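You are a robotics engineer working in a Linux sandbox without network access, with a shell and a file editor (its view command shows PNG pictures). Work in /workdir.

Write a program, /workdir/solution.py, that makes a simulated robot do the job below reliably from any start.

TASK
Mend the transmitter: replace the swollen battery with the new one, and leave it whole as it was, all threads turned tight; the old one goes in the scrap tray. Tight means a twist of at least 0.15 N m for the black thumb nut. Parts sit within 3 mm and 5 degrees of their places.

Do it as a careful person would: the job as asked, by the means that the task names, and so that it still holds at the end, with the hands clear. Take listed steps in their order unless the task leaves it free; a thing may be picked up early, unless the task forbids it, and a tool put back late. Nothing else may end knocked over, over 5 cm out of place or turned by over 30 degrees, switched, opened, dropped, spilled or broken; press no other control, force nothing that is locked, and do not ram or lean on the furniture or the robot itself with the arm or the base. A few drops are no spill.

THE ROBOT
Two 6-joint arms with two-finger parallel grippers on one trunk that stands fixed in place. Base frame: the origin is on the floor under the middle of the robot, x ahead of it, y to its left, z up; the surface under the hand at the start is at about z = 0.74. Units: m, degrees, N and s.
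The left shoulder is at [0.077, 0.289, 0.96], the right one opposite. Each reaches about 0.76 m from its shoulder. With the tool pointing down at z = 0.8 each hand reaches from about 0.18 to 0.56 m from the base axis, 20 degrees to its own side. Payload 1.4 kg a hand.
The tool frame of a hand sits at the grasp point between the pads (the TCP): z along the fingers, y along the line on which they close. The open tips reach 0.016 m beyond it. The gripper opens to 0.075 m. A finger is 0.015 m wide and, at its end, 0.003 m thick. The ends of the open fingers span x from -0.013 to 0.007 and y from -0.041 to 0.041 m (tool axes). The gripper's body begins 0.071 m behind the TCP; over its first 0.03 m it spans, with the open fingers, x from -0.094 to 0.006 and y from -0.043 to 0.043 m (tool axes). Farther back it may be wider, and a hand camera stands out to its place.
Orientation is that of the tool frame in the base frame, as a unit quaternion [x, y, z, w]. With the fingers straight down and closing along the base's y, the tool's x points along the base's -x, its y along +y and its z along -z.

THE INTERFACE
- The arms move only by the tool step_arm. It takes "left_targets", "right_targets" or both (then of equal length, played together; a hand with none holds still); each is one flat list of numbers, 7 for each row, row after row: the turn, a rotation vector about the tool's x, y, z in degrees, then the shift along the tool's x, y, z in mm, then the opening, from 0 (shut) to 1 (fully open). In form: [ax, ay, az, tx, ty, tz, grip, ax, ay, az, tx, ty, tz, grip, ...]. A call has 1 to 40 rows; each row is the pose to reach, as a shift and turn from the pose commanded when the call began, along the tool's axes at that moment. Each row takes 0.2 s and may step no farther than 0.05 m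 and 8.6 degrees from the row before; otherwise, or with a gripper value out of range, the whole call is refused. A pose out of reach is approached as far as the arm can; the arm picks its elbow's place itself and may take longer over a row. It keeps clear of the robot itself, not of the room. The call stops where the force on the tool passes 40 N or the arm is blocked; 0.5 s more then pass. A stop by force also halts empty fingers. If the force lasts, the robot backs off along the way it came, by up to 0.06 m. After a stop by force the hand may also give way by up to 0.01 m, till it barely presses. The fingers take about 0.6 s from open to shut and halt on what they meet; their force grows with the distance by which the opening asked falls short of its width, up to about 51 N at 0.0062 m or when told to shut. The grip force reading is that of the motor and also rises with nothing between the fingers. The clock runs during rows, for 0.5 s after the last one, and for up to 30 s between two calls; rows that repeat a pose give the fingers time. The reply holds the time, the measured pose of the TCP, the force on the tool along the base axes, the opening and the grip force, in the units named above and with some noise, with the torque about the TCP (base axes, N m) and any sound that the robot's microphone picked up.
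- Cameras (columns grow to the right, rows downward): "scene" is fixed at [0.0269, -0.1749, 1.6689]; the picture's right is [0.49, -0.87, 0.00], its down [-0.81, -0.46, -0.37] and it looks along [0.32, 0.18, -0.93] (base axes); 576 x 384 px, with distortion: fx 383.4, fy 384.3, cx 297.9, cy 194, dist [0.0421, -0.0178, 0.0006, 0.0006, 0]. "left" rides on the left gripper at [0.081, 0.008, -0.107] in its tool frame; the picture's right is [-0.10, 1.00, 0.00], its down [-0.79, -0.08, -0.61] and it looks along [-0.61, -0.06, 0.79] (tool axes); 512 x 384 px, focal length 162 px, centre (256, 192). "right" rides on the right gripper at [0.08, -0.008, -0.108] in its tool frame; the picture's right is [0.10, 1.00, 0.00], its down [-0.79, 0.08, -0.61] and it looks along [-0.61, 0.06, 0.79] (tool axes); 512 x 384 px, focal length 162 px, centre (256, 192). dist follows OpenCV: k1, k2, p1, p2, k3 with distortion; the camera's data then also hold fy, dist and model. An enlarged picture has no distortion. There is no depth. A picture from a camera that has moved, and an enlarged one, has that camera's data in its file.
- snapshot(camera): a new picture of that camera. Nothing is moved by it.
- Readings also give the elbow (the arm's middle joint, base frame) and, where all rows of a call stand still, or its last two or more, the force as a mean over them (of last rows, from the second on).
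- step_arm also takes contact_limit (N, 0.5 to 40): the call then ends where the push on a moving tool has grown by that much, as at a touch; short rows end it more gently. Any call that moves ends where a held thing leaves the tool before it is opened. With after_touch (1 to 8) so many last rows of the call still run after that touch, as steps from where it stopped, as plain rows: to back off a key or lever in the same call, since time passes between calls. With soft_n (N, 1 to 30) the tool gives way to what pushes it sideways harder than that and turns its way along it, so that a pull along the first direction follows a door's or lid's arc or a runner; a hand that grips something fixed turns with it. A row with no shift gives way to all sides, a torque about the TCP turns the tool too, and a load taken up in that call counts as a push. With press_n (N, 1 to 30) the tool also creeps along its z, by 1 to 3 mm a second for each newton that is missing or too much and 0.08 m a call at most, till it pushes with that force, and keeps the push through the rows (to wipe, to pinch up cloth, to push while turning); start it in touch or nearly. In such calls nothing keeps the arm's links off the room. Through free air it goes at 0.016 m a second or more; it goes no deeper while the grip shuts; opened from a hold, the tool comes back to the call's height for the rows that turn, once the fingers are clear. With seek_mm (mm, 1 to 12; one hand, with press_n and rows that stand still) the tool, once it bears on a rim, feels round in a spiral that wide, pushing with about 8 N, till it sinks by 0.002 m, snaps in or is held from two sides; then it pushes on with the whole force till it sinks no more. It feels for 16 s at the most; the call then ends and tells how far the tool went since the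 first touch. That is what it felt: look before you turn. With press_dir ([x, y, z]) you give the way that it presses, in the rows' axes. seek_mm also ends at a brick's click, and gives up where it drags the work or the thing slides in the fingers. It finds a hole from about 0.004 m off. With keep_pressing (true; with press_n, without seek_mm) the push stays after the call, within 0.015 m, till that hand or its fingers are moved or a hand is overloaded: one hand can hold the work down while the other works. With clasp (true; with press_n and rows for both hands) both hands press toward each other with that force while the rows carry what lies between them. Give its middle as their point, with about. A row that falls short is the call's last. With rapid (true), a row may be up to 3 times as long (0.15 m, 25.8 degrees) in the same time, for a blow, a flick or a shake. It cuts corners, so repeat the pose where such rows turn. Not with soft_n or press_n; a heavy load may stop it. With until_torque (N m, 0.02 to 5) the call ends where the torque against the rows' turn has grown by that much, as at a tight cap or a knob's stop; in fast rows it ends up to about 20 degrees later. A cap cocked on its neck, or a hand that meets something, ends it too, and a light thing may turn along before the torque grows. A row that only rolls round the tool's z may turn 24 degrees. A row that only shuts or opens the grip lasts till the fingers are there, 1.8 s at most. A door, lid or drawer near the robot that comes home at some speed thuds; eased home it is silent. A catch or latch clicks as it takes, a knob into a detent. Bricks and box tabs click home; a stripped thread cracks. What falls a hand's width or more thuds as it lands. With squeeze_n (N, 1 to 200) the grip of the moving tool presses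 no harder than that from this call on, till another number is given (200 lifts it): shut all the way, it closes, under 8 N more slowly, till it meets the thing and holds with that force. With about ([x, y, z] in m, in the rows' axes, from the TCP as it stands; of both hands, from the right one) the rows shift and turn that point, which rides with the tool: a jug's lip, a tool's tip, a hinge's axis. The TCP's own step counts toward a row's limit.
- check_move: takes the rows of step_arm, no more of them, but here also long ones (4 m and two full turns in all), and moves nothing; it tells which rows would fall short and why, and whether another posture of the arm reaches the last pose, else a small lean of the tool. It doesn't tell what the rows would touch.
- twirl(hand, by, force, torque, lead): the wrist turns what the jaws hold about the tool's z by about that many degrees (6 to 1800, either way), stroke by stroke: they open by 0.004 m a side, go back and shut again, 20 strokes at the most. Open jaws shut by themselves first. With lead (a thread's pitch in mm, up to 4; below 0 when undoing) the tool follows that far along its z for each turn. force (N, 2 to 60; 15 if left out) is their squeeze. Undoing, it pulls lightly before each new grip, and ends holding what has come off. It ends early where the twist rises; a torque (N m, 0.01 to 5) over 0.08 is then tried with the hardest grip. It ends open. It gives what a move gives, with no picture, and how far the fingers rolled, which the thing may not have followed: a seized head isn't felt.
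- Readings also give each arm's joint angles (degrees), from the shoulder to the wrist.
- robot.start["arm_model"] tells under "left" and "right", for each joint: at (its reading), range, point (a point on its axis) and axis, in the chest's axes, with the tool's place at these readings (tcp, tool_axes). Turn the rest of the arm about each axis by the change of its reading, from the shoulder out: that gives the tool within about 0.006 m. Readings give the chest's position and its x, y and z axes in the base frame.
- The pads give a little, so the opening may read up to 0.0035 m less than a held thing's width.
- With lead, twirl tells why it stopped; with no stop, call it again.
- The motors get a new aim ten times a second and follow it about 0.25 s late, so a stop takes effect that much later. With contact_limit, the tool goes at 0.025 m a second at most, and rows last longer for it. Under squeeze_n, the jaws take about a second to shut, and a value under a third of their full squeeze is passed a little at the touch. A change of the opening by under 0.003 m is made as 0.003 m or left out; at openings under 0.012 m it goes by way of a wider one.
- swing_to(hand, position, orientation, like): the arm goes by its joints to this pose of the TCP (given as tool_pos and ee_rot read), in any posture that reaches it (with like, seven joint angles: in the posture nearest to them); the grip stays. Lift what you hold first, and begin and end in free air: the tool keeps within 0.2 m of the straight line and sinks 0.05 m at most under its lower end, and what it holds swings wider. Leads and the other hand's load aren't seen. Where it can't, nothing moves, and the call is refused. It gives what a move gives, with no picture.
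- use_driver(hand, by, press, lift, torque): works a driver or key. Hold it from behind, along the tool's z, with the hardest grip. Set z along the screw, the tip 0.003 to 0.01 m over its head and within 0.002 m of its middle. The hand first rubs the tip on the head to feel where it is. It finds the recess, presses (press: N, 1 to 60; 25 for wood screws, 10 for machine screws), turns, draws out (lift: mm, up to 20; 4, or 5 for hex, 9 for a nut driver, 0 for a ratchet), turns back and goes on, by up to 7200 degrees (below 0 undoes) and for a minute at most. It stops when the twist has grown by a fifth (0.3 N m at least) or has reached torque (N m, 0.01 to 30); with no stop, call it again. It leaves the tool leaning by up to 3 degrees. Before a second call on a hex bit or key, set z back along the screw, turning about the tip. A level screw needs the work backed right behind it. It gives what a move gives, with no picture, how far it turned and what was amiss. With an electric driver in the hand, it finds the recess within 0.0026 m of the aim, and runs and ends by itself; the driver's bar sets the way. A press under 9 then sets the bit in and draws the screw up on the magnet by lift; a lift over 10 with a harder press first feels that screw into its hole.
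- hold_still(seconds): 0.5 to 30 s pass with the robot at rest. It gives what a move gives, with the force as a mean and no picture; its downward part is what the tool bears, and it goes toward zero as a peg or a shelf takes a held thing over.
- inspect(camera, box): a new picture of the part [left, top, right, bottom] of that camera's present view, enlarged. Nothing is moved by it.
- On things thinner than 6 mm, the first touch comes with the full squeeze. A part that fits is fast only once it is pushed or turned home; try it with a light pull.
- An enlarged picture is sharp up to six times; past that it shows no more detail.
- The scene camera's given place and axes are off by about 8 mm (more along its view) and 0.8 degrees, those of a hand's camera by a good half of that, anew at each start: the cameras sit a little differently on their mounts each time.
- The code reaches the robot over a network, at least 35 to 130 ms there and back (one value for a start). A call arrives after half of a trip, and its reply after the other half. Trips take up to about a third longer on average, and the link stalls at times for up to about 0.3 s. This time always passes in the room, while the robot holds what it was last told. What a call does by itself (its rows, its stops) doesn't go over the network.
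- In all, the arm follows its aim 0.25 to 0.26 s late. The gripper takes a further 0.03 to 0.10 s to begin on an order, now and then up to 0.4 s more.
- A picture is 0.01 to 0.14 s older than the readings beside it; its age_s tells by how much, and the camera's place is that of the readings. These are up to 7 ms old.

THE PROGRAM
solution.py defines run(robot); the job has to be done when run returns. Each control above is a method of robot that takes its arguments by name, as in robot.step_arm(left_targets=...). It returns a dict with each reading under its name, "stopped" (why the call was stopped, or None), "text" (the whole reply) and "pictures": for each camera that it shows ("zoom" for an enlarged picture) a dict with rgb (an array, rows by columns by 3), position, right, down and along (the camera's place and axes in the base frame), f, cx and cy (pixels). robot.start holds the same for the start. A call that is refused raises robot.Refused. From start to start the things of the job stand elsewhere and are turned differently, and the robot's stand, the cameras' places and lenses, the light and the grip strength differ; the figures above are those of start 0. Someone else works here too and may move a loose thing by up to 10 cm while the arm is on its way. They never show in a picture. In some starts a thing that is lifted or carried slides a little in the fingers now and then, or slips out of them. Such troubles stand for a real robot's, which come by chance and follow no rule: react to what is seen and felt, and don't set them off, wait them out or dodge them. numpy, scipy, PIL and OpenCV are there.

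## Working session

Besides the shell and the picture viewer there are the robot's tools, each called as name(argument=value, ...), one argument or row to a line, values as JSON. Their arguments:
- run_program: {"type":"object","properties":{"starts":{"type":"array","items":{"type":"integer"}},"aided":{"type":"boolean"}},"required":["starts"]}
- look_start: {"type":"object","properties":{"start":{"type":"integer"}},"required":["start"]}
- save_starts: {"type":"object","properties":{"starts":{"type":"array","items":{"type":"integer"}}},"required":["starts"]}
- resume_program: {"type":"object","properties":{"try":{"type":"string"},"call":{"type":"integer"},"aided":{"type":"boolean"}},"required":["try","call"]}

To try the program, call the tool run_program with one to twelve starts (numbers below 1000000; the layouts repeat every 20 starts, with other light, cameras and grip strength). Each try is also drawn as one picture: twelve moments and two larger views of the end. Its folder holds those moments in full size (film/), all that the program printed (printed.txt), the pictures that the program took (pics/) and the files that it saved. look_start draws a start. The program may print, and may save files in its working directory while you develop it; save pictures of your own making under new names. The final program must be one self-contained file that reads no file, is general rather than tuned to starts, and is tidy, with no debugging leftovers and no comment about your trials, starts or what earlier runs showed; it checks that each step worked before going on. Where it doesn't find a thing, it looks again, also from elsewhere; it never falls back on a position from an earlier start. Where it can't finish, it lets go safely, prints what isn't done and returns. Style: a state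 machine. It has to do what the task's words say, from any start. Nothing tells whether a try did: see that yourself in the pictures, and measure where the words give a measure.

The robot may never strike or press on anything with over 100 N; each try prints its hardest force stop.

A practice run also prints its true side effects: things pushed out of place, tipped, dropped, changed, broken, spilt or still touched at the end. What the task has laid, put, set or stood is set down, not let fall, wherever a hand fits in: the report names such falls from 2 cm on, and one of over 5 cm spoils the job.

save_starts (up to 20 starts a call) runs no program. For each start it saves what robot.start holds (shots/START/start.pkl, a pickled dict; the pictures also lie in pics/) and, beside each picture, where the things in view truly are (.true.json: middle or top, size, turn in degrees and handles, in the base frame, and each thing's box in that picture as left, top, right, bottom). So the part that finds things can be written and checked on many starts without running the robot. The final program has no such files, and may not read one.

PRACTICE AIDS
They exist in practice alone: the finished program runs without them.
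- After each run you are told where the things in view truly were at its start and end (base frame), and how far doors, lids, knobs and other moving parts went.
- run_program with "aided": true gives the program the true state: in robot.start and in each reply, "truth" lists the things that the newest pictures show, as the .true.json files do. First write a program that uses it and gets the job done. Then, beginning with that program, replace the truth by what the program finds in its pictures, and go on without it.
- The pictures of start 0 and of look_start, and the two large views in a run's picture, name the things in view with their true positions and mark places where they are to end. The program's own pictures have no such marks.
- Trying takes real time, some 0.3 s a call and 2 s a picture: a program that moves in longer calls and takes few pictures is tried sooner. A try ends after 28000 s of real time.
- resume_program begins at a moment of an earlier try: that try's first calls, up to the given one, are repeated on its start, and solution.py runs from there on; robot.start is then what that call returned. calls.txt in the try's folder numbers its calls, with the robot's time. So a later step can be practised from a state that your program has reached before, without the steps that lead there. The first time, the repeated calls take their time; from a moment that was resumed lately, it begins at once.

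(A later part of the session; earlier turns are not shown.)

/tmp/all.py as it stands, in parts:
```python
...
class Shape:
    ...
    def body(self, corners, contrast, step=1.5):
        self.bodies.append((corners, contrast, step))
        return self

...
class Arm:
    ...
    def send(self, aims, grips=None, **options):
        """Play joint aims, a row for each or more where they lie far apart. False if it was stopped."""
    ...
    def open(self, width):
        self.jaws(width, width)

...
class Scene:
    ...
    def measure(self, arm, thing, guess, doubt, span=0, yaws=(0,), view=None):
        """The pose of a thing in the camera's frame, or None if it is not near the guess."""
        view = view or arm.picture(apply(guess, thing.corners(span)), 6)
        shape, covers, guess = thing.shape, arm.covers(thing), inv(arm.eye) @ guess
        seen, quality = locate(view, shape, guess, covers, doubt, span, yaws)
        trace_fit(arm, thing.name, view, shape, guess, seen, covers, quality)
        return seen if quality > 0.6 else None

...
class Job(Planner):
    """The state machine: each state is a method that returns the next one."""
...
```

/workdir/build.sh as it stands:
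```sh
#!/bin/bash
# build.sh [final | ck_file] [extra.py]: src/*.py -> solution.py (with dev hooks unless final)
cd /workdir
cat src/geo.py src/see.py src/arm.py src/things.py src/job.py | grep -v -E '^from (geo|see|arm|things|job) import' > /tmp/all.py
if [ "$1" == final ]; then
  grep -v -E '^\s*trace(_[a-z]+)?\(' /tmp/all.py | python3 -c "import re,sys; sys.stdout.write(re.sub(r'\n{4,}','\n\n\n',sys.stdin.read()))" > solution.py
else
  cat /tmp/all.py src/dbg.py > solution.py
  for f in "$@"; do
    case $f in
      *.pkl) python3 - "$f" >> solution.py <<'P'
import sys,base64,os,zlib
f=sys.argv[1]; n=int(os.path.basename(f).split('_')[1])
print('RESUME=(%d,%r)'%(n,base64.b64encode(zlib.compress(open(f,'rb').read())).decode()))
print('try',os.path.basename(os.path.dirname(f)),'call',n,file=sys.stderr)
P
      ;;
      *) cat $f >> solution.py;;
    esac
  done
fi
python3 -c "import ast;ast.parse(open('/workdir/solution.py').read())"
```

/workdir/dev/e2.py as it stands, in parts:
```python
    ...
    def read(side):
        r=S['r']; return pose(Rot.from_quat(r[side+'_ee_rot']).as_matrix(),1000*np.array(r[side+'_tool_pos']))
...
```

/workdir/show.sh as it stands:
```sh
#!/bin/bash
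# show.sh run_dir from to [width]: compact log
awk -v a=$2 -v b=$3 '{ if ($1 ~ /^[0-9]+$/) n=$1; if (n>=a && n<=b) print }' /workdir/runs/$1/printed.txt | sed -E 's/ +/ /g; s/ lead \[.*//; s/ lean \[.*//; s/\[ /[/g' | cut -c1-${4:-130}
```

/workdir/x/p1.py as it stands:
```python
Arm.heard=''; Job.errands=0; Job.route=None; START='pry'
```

```bash
cd /workdir && grep -m1 "would meet" runs/021_start13/printed.txt | cut -c1-500; ./show.sh 021_start13 318 350 | grep -v "fit trans" | cut -c1-120; ./show.sh 021_start13 385 400
```

```text
 346  ## step_arm ["left hand out of reach, approached as far as the arm can: row 1 (row 1: the arm would meet the robot's body; short by 0.012 m and 2.0 degrees)"]
 318 == insert t=444 cpu=13 new battery seat
 319 . l t446 [312.4 179.4 779.5 y178.3 t22.6] F [-0.3 -0.7 0.3] Mz 0.03 w35.5
 321 fit new battery q=0.89 d [-0. -0.2 0.1] [0. -0. 0.] at [318.7 179.2 758.6 y-91.8 t0.1]
 321 align new battery [-2.3 -4.1 13.6 y-0.0 t0.1] [2.3 4.1 3.2]
 322 . l t447 [310.9 178.6 775.3 y178.5 t22.7] F [-2.9 0.6 1.8] Mz 0.02 w35.5
 323 align new battery [-1.9 -5.6 8.3 y0.1 t0.7] [1.9 5.6 2.6]
 324 . l t449 [315.5 177.4 775.0 y178.4 t23.1] F [-1.5 0.6 -0.3] Mz 0.01 w35.5
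 325 align new battery [-0.8 -0.9 8.3 y0.3 t0.6] [0.9 1. 2.5]
 326 . l t450 [316.9 175.9 775.9 y178.0 t23.1] F [-0.4 0.4 -1.8] Mz 0.02 w35.5
 327 align new battery [0.7 0.5 9.1 y-0.1 t0.3] [0.7 0.6 1.5]
 328 . l t451 [314.8 177.0 777.8 y178.0 t22.8] F [-1.1 -0.4 -0.9] Mz 0.03 w35.5
 329 align new battery [-0.7 -1.6 11.3 y-0.2 t0.6] [0.8 1.6 1.1]
 330 . l t452 [313.5 178.0 775.5 y178.3 t22.3] F [-1.2 0.6 -0.2] Mz 0.0 w35.5
 331 align new battery [-1.3 -3.0 8.7 y-0.0 t1.1] [1.3 3. 2.3]
 332 . l t454 [317.4 175.9 776.8 y178.4 t22.9] F [-1.6 -0.8 -0.9] Mz -0.02 w35.5
 333 align new battery [0.4 1.0 10.2 y0.0 t0.5] [0.5 1. 0.5]
 334 . l t455 [317.3 176.3 776.9 y178.4 t22.8] F [0.2 -0.1 -0.4] Mz 0.0 w35.5
 335 align new battery [0.3 0.9 10.2 y0.1 t0.6] [0.3 0.9 0.6]
 336 . l t456 [316.0 176.8 776.7 y178.5 t22.5] F [-0.9 -0.1 -0.6] Mz -0.02 w35.5
 337 align new battery [-0.4 -0.5 9.9 y0.2 t1.1] [0.5 0.5 1.1]
 338 . l t458 [317.0 176.2 777.2 y178.6 t22.4] F [-2. -0.3 -0.4] Mz 0.03 w35.5
 339 align new battery [0.3 0.4 10.5 y0.4 t1.0] [0.4 0.5 0.5]
 truth new battery [325. 170. 764.] yaw -95.0 tilt 1 rel [0.2 0.4 24. ]
 341 . l t459 [315.6 177.1 768.0 y178.1 t23.1] F [-0.4 -0.4 3. ] Mz 0.01 w35.5
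 341 sunk 3 -1.66
 truth new battery [324. 171. 755.] yaw -95.0 tilt 0 rel [-0.7 -0.7 15. ]
 343 . l t460 [315.1 176.1 767.8 y177.9 t23.1] F [-0.5 0.7 4.6] Mz 0.02 w35.5
 343 sunk 1 0.14
 truth new battery [324. 170. 755.] yaw -95.0 tilt 0 rel [0.3 -0.6 15. ]
 344 == press t=460 cpu=14 new battery seat
 345 . l t461 [315.9 176.4 767.4 y178.0 t23.2] F [-2. 0.2 8.5] Mz 0.06 w35.5
 346 ## step_arm ["left hand out of reach, approached as far as the arm can: row 1 (row 1: the arm would meet the robot'
 346 . l t462 [315.2 176.8 767.2 y177.5 t23.3] F [-2.3 1.9 15.1] Mz 0.04 w35.5
 347 . l t463 [315.2 176.9 767.2 y177.6 t23.3] F [-1.9 0.6 15.3] Mz 0.03 w35.5
 truth new battery [325. 170. 755.] yaw -95.0 tilt 0 rel [0.2 0.4 15. ]
 349 ## step_arm ["left hand out of reach, approached as far as the arm can: row 1 (row 1: the arm would meet the robot'
 349 . l t464 [315.2 176.9 767.1 y177.6 t23.3] F [-2.7 1.3 14.9] Mz 0.03 w35.5
 350 . l t464 [315.2 176.8 767.2 y177.5 t23.3] F [-2.3 1.2 14.5] Mz 0.01 w35.5
 truth new battery [325. 170. 755.] yaw -95.0 tilt 0 rel [0.2 0.4 15. ]
 385 . l t501 [227.5 539.9 762.6 y-118.0 t9.3] F [1.8 1.3 -1. ] Mz 0.06 w52.6
 386 . l t503 [221.7 550.1 807.0 y-118.1 t12.7] F [-0.4 0.2 -0.8] Mz -0.05 w52.3
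 387 fit new battery q=0.55 d [-18.7 10.2 -14.8] [6.2 1.8 4.4] at [229.3 553.2 728.8 y-24.6 t9.3]
 388 fit new battery q=0.89 d [-18.3 3.1 -4.6] [-0.3 -2.5 1.3] at [226.8 546.3 738.9 y-27.9 t1.9]
 388 == plan t=503 cpu=15 new battery table
 388 plan new battery seat 15.20 left [0.0 3.3 21.9 y-90.0 t12.0] seat
 388 == approach t=503 cpu=15 new battery seat
 389 . l t505 [220.1 568.0 811.8 y-116.7 t11.6] F [0.7 0.2 0.6] Mz 0.0 w52.3
 390 fit new battery q=0.95 d [1.9 0.9 4.9] [1.3 1. 1.1] at [230.8 544.9 744.9 y-26.8 t1.6]
 390 == pick t=505 cpu=15 new battery seat
 391 . l t507 [217.5 562.9 790.1 y-115.4 t12.2] F [0.4 0.8 0.4] Mz -0.01 w52.3
 392 fit new battery q=0.90 d [1.2 1.5 -1.4] [2.7 0.6 0.4] at [232.8 543.8 738.6 y-26.4 t2.7]
 393 . l t508 [221.2 565.2 797.2 y-115.6 t10.5] F [0.1 1.2 0.1] Mz -0.03 w52.3
 394 . l t509 [221.0 556.5 787.2 y-115.5 t12.8] F [-0.8 0.5 1.1] Mz -0.05 w52.3
 395 . l t510 [219.9 554.3 784.7 y-115.2 t13.3] F [1.1 0. 0.8] Mz 0.01 w52.3
 396 . l t511 [220.1 554.9 783.8 y-115.9 t13.2] F [0.4 0.9 0.2] Mz 0.07 w52.3
 397 . l t513 [214.0 555.1 777.5 y-115.6 t13.6] F [0.6 2.7 12.1] Mz 0.04 w52.1
 398 . l t514 [213.9 555.0 777.4 y-115.7 t13.4] F [0.3 2.9 12.7] Mz 0.02 w52.1
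 399 . l t515 [213.6 554.6 777.3 y-115.4 t13.0] F [0.7 3.6 13.8] Mz 0.0 w52.1
 400 . l t516 [213.7 553.9 777.3 y-115.1 t13.2] F [-1.1 1.8 12.1] Mz 0.05 w52.1
```

```bash
cd /workdir && ./show.sh 021_start18 317 372 | grep -v "fit trans" | cut -c1-120; echo; ./show.sh 021_start0 345 372 | grep -v "fit trans"
```

```text
 317 fit new battery q=0.90 d [0.7 2. 1.2] [-0.7 -0.6 0.3] at [230.8 104.5 757.1 y-70.7 t0.9]
 317 == carry t=459 cpu=14 new battery seat
 318 . l t464 [352.9 321.7 808.3 y155.6 t11.3] F [-0.1 -0.1 0.2] Mz 0.0 w35.6
 319 fit new battery q=0.90 d [0. -0. 0.] [-0.3 -0.2 -0.1] at [351.5 322.2 788.2 y-114.7 t0.3]
 320 == insert t=464 cpu=14 new battery seat
 321 . l t465 [350.2 321.6 779.9 y155.9 t11.0] F [0.6 0. -0.7] Mz -0.01 w35.6
 323 fit new battery q=0.87 d [-0. -0.3 0.4] [-0.7 -0.2 -0.1] at [348.7 322.2 759.8 y-114.5 t0.7]
 323 align new battery [0.4 1.2 14.8 y-0.5 t0.7] [0.6 1.3 4.7]
 324 . l t467 [350.5 322.1 774.2 y156.3 t10.6] F [0. -0.9 -0.6] Mz -0.02 w35.6
 325 align new battery [-0.3 1.5 9.8 y-0.3 t0.3] [0.5 1.5 0.8]
 326 . l t468 [348.4 322.4 774.1 y156.6 t10.7] F [-0.3 -0.1 0.1] Mz -0.01 w35.6
 327 align new battery [0.3 -0.5 9.3 y0.2 t0.6] [0.3 0.6 1.5]
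 328 . l t469 [347.9 320.8 774.2 y156.5 t10.9] F [0.5 -0.1 -1.1] Mz -0.03 w35.6
 329 align new battery [0.8 -1.4 9.6 y0.4 t0.7] [1. 1.5 1.2]
 330 . l t471 [348.6 320.3 775.3 y156.2 t11.0] F [1. -1.3 -1.9] Mz 0.01 w35.6
 331 align new battery [1.1 -0.6 9.9 y0.0 t0.5] [1.1 0.6 0.8]
 332 . l t472 [351.1 321.4 775.8 y156.0 t10.5] F [2.2 0.4 -1.9] Mz 0.03 w35.6
 333 align new battery [-1.0 1.3 11.3 y-0.3 t0.4] [1.1 1.4 1. ]
 334 . l t473 [350.2 320.1 775.4 y156.3 t10.2] F [1.5 0.1 -2.5] Mz 0.02 w35.6
 335 align new battery [0.5 1.2 11.2 y0.0 t0.3] [0.5 1.2 0.8]
 336 . l t474 [346.8 320.4 775.5 y156.4 t10.8] F [1.8 0. -1.9] Mz 0.0 w35.6
 337 align new battery [1.3 -2.0 10.4 y0.1 t0.1] [1.4 2. 0.2]
 338 . l t476 [350.5 321.3 774.6 y156.3 t9.9] F [1.6 0.8 -2. ] Mz 0.03 w35.6
 339 align new battery [-0.2 1.4 10.1 y-0.2 t0.8] [0.2 1.4 0.8]
 340 . l t477 [349.9 321.8 775.7 y156.2 t10.0] F [1.6 -0.6 -1.3] Mz 0.0 w35.6
 341 align new battery [-0.2 0.8 11.0 y-0.3 t0.7] [0.4 0.9 0.9]
 342 . l t478 [348.1 322.1 775.9 y156.2 t10.4] F [1.1 -0.3 -1.5] Mz 0.0 w35.6
 truth new battery [349. 322. 765.] yaw -113.0 tilt 0 rel [0.3 -1.5 25. ]
 345 . l t480 [351.5 321.1 770.8 y156.5 t10.1] F [-3.5 -0.6 3.9] Mz -0.08 w35.6
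 345 sunk 3 3.13
 truth new battery [352. 320. 762.] yaw -113.0 tilt 0 rel [0.9 2. 22. ]
 347 . l t482 [352.5 321.2 775.2 y156.5 t10.3] F [0.3 -0.7 -2.5] Mz -0.03 w35.6
 349 fit new battery q=0.85 d [0. 0. 0.] [-0.3 -0.1 -0. ] at [351.2 321.8 755.8 y-114.1 t0.4]
 349 align new battery [-0.3 3.4 10.8 y-0.2 t0.4] [0.4 3.4 0.4]
 350 . l t483 [348.4 321.8 776.2 y156.7 t10.8] F [1. 0.3 -1.7] Mz 0.0 w35.6
 351 align new battery [1.0 -0.4 11.5 y0.1 t0.6] [1. 0.5 1.3]
 352 . l t484 [348.3 322.8 774.8 y156.8 t10.5] F [1.4 -0.7 -1.9] Mz -0.02 w35.6
 353 align new battery [0.2 -1.0 10.3 y0.2 t0.4] [0.3 1.1 0.4]
 354 . l t486 [348.8 322.3 775.3 y156.2 t10.6] F [0.3 0.4 -1.2] Mz 0.01 w35.6
 355 align new battery [-0.7 -0.9 10.6 y-0.1 t0.3] [0.8 0.9 0.2]
 356 . l t487 [349.2 322.3 775.1 y156.5 t10.4] F [0.6 -0.3 -1.7] Mz 0.0 w35.6
 357 align new battery [-0.7 -0.5 10.6 y0.1 t0.2] [0.8 0.5 0.2]
 358 . l t488 [349.4 321.9 775.7 y156.6 t10.5] F [0.6 0.6 -2. ] Mz 0.0 w35.6
 359 align new battery [-0.6 -0.5 10.5 y0.3 t0.2] [0.7 0.6 0.1]
 360 . l t490 [349.9 321.6 774.8 y156.5 t10.3] F [0.6 0.9 -1.5] Mz -0.01 w35.6
 361 align new battery [-0.9 0.3 10.4 y0.2 t0.1] [1. 0.3 0.2]
 362 . l t491 [350.0 321.4 775.0 y156.1 t10.4] F [0.7 0.5 -0.8] Mz 0.02 w35.6
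 363 align new battery [-0.8 0.5 10.4 y-0.1 t0.1] [0.8 0.5 0.1]
 364 . l t492 [349.9 321.1 775.1 y156.4 t10.3] F [1.4 0. -1.1] Mz 0.03 w35.6
 365 align new battery [-0.6 0.5 10.5 y-0.0 t0.1] [0.6 0.5 0.1]
 366 . l t493 [348.5 319.8 775.2 y156.1 t10.2] F [1.9 -0.3 -1.8] Mz -0.03 w35.6
 367 align new battery [1.2 -0.1 10.2 y-0.2 t0.2] [1.3 0.2 0.4]
 368 . l t495 [349.4 320.9 775.6 y156.5 t10.2] F [1.4 0.1 -1.4] Mz 0.02 w35.6
 truth new battery [350. 320. 766.] yaw -113.0 tilt 1 rel [1.7 0.2 26. ]
 371 . l t497 [352.6 320.5 770.7 y156.5 t9.4] F [-0.7 -0.1 4.8] Mz 0.05 w35.6
 371 sunk 3 3.04
 truth new battery [354. 320. 761.] yaw -113.0 tilt 1 rel [0.1 3.9 21. ]

 345 fit new battery q=0.98 d [-0. 0.1 -0.1] [-0. 0.2 0.1] at [356.1 49.6 788.4 y-56.9 t0.6]
 346 == insert t=512 cpu=17 new battery seat
 347 . l t514 [355.7 57.8 779.5 y-147.6 t0.8] F [-1. 0. -0.3] Mz 0.0 w35.5
 349 fit new battery q=0.93 d [0.1 0. -0. ] [0.1 -0.3 -0. ] at [356.5 58.2 759.6 y-57.5 t0.7]
 349 align new battery [-1.0 1.8 14.6 y-0.0 t0.7] [1. 1.8 4.4]
 350 . l t515 [355.6 56.6 775.9 y-147.6 t0.7] F [1.4 -0.4 -0.5] Mz 0.04 w35.5
 351 align new battery [-0.5 1.2 10.0 y-0.1 t0.4] [0.5 1.2 0.6]
 352 . l t516 [355.1 56.8 774.9 y-147.6 t0.6] F [-0.1 0.3 -0.4] Mz 0.03 w35.5
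 353 align new battery [-0.8 1.2 9.9 y-0.1 t0.4] [0.9 1.2 0.8]
 354 . l t518 [354.7 55.2 775.0 y-147.5 t0.7] F [-0.1 0.9 -0.3] Mz 0.0 w35.5
 355 align new battery [0.4 -0.6 9.7 y-0.0 t0.7] [0.4 0.6 1.1]
 356 . l t519 [355.1 55.8 775.0 y-147.4 t0.7] F [-0.3 -0.3 0. ] Mz 0.01 w35.5
 357 align new battery [0.1 0.2 9.7 y0.1 t0.6] [0.2 0.2 1.1]
 truth new battery [354. 48. 764.] yaw -55.0 tilt 0 rel [0.2 -0.5 24. ]
 359 . l t521 [354.4 55.0 766.2 y-147.6 t0.6] F [-1.5 1.5 3.5] Mz 0.01 w35.5
 359 sunk 3 -2.12
 truth new battery [354. 49. 755.] yaw -55.0 tilt 0 rel [-0.6 0.1 15. ]
 361 . l t522 [355.1 55.8 766.3 y-147.5 t0.2] F [-2.4 1. 2.6] Mz 0.01 w35.5
 361 sunk 1 -0.02
 truth new battery [354. 48. 755.] yaw -55.0 tilt 0 rel [0.2 -0.5 15. ]
 362 == press t=522 cpu=17 new battery seat
 363 . l t523 [355.0 55.9 766.2 y-147.5 t0.2] F [-2.6 2.6 3.7] Mz 0.05 w35.5
 364 ## step_arm ['heard: snap']
 364 . l t524 [355.4 57.2 764.6 y-147.5 t0.5] F [-0.2 1.2 17.5] Mz 0.02 w35.5
 365 . l t524 [355.1 56.2 765.0 y-147.5 t0.3] F [0.6 -0.1 2.3] Mz -0.04 w35.5
 truth new battery [354. 48. 754.] yaw -55.0 tilt 0 rel [0.2 -0.5 14. ]
 366 == release t=524 cpu=17 new battery seat
 367 . l t526 [354.8 56.1 764.5 y-147.4 t0.3] F [-0.6 0.2 1. ] Mz 0.0 w52.3
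 368 . l t527 [356.1 55.9 794.4 y-147.4 t0.6] F [-0.6 0. -1.2] Mz -0.01 w52.3
 370 fit new battery q=0.60 d [1.1 3.5 -2.6] [-6.3 -1. -1.1] at [359.4 57.7 742.1 y-58.4 t6.6]
 371 fit new battery q=0.64 d [0.2 3. -1.3] [-6.8 0.2 0.3] at [358.5 58.2 743.4 y-57.2 t7.0]
 371 review [-0.1 3.4 -1.6 y0.3 t7.0]
 truth new battery [354. 48. 754.] yaw -55.0 tilt 0 rel [0.2 -0.5 14. ]
 371 == plan t=527 cpu=18 new battery seat
 371 plan new battery table 21.41 right [-0.0 -6.5 22.0 y-90.0 t24.0] table
 371 == approach t=527 cpu=18 new battery table
 372 . l t532 [268.7 398.1 962.5 y-155.0 t11.0] F [0.9 -1.3 -0.1] Mz 0.05 w52.3
```

```bash
cd /workdir && python3 -c "
import pickle,numpy as np
np.set_printoptions(precision=7)
d=pickle.load(open('shots/18/start.pkl','rb'))
for k,v in d.items():
    if k.startswith('left'): print(k,v)
print({k:v for k,v in d['pictures']['left'].items() if k!='rgb'})"
cat > x/stair.py <<'E'
def trace_move(a): pass
def pry(self):
    arm = self.arm; q0 = arm.q.copy(); out = []
    scale = np.array([.7, 1.4, 1.1, 1, 1, 1])
    seq = list(np.arange(0, 1.21, .1)) + list(np.arange(1.1, -1.21, -.1)) + list(np.arange(-1.1, 1.21, .1)) + [0.8, 0.4, 0, -.4, -.8, -1.2, -1.6, -1.2, -.8, -.4, 0, .4, .8, 1.2, 1.6, -1.2, 1.2, -.9, .9]
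    for k, s in enumerate(seq):
        arm.send([q0 + s * scale * (1, -1, 1, 1, 1, 1)])
        seen = self.measure(arm, self.body, self.body.pose, self.body.doubt, 8) if k % 2 == 0 or k > 60 else None
        out.append((arm.aim.copy(), arm.q.copy(), arm.reply['left_joint angles'], arm.read.copy(), seen))
    pickle.dump((out, arm.mount), open('stair.pkl', 'wb'))
    raise SystemExit
Job.pry = pry
def trace_fit(*a): pass
E
./build.sh runs/015_start18/ck_0246_pick.pkl x/p1.py x/stair.py
```

```text
left_tool_pos [0.3037, 0.439, 0.9624]
left_ee_rot [-0.001, 1.0, 0.003, 0.0]
left_ft_force [0.2, 0.1, 0.0]
left_wrist_torque [-0.03, 0.0, 0.02]
left_grip_width 0.075
left_grip_force 0.0
left_joint angles [-25.7, 10.3, 0.0, 97.3, 72.2, 90.4, -25.5]
left_elbow [0.1209, 0.3291, 1.2201]
{'position': array([0.2233, 0.4458, 1.071 ]), 'right': array([0.0942, 0.9956, 0.0072]), 'down': array([ 0.7861, -0.0788,  0.613 ]), 'along': array([ 0.6109, -0.0521, -0.79  ]), 'f': 161.7, 'cx': 256.0, 'cy': 192.0, 'age_s': 0.034}try 015_start18 call 246
```

resume_program(
  try="015_start18",
  call=246,
)

```text
start 18: the program ran to its end; ended at 452 s after 130 calls; force stops 0; side effects: none; picture: runs/022_start18/film.png
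truly, at the start (base frame, m): transmitter housing middle [0.39, 0.302, 0.766], turned -117.0 degrees; screen board middle [0.357, 0.32, 0.774], turned -117.0 degrees; orange key pad middle [0.329, 0.334, 0.776], turned -117.0 degrees; white face plate middle [0.357, 0.32, 0.785], turned -117.0 degrees; new battery middle [0.23, 0.106, 0.749], turned -70.0 degrees; black thumb nut middle [0.35, 0.393, 0.786], turned -117.0 degrees; black thumb nut middle [0.293, 0.283, 0.786], turned -117.0 degrees; blue stick knob middle [0.398, 0.364, 0.79], turned -117.0 degrees; blue stick knob middle [0.345, 0.261, 0.79], turned -117.0 degrees; scrap top [0.285, -0.12, 0.744], turned -90.0 degrees; scrap tray middle [0.285, -0.12, 0.754], turned -90.0 degrees; leaflet middle [0.664, 0.169, 0.873], turned -90.0 degrees
truly, at the end (base frame, m): transmitter housing middle [0.385, 0.307, 0.766], turned -115.0 degrees; screen board middle [0.262, 0.462, 0.748], turned 1.0 degrees; orange key pad middle [0.263, 0.431, 0.75], turned 1.0 degrees; white face plate middle [0.439, 0.5, 0.752], turned -29.0 degrees; new battery middle [0.23, 0.106, 0.749], turned -70.0 degrees; black thumb nut middle [0.419, 0.121, 0.747], turned 92.0 degrees; black thumb nut middle [0.499, 0.181, 0.747], turned 146.0 degrees; blue stick knob middle [0.282, 0.197, 0.749], turned -121.0 degrees; blue stick knob middle [0.361, 0.16, 0.749], turned -122.0 degrees; swollen battery middle [0.351, 0.323, 0.754], turned -115.0 degrees; scrap top [0.285, -0.12, 0.744], turned -90.0 degrees; scrap tray middle [0.285, -0.12, 0.754], turned -90.0 degrees; leaflet middle [0.664, 0.169, 0.873], turned -90.0 degrees
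 246 == pry t=0 cpu=0 swollen battery tray
STOPPED
```

```bash
cd /workdir && wc -l src/*.py && cat build.sh && ls x t runs
```

```text
  312 src/arm.py
   97 src/dbg.py
  111 src/geo.py
  681 src/job.py
  201 src/see.py
  230 src/things.py
 1632 total
#!/bin/bash
# build.sh [final | ck_file] [extra.py]: src/*.py -> solution.py (with dev hooks unless final)
cd /workdir
cat src/geo.py src/see.py src/arm.py src/things.py src/job.py | grep -v -E '^from (geo|see|arm|things|job) import' > /tmp/all.py
if [ "$1" == final ]; then
  grep -v -E '^\s*trace(_[a-z]+)?\(' /tmp/all.py | python3 -c "import re,sys; sys.stdout.write(re.sub(r'\n{4,}','\n\n\n',sys.stdin.read()))" > solution.py
else
  cat /tmp/all.py src/dbg.py > solution.py
  for f in "$@"; do
    case $f in
      *.pkl) python3 - "$f" >> solution.py <<'P'
import sys,base64,os,zlib
f=sys.argv[1]; n=int(os.path.basename(f).split('_')[1])
print('RESUME=(%d,%r)'%(n,base64.b64encode(zlib.compress(open(f,'rb').read())).decode()))
print('try',os.path.basename(os.path.dirname(f)),'call',n,file=sys.stderr)
P
      ;;
      *) cat $f >> solution.py;;
    esac
  done
fi
python3 -c "import ast;ast.parse(open('/workdir/solution.py').read())"
runs:
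002_start0
003_start0
004_start0
004_start8
005_start0
005_start1
005_start2
005_start3
005_start4
005_start5
006_start13
006_start8
007_start8
008_start8
009_start8
010_start8
011_start8
012_start13
012_start28
012_start33
012_start8
013_start8
014_start3
015_start13
015_start18
015_start8
016_start18
017_start18
018_start18
019_start18
020_start18
021_start0
021_start13
021_start18
021_start8
022_start18

t:
base.py
t1.py
t2.py
t3.py
t4.py
t6.py
t7.py
x_survey.py

x:
bat1.py
nut1.py
p1.py
stair.py
stop.py
```

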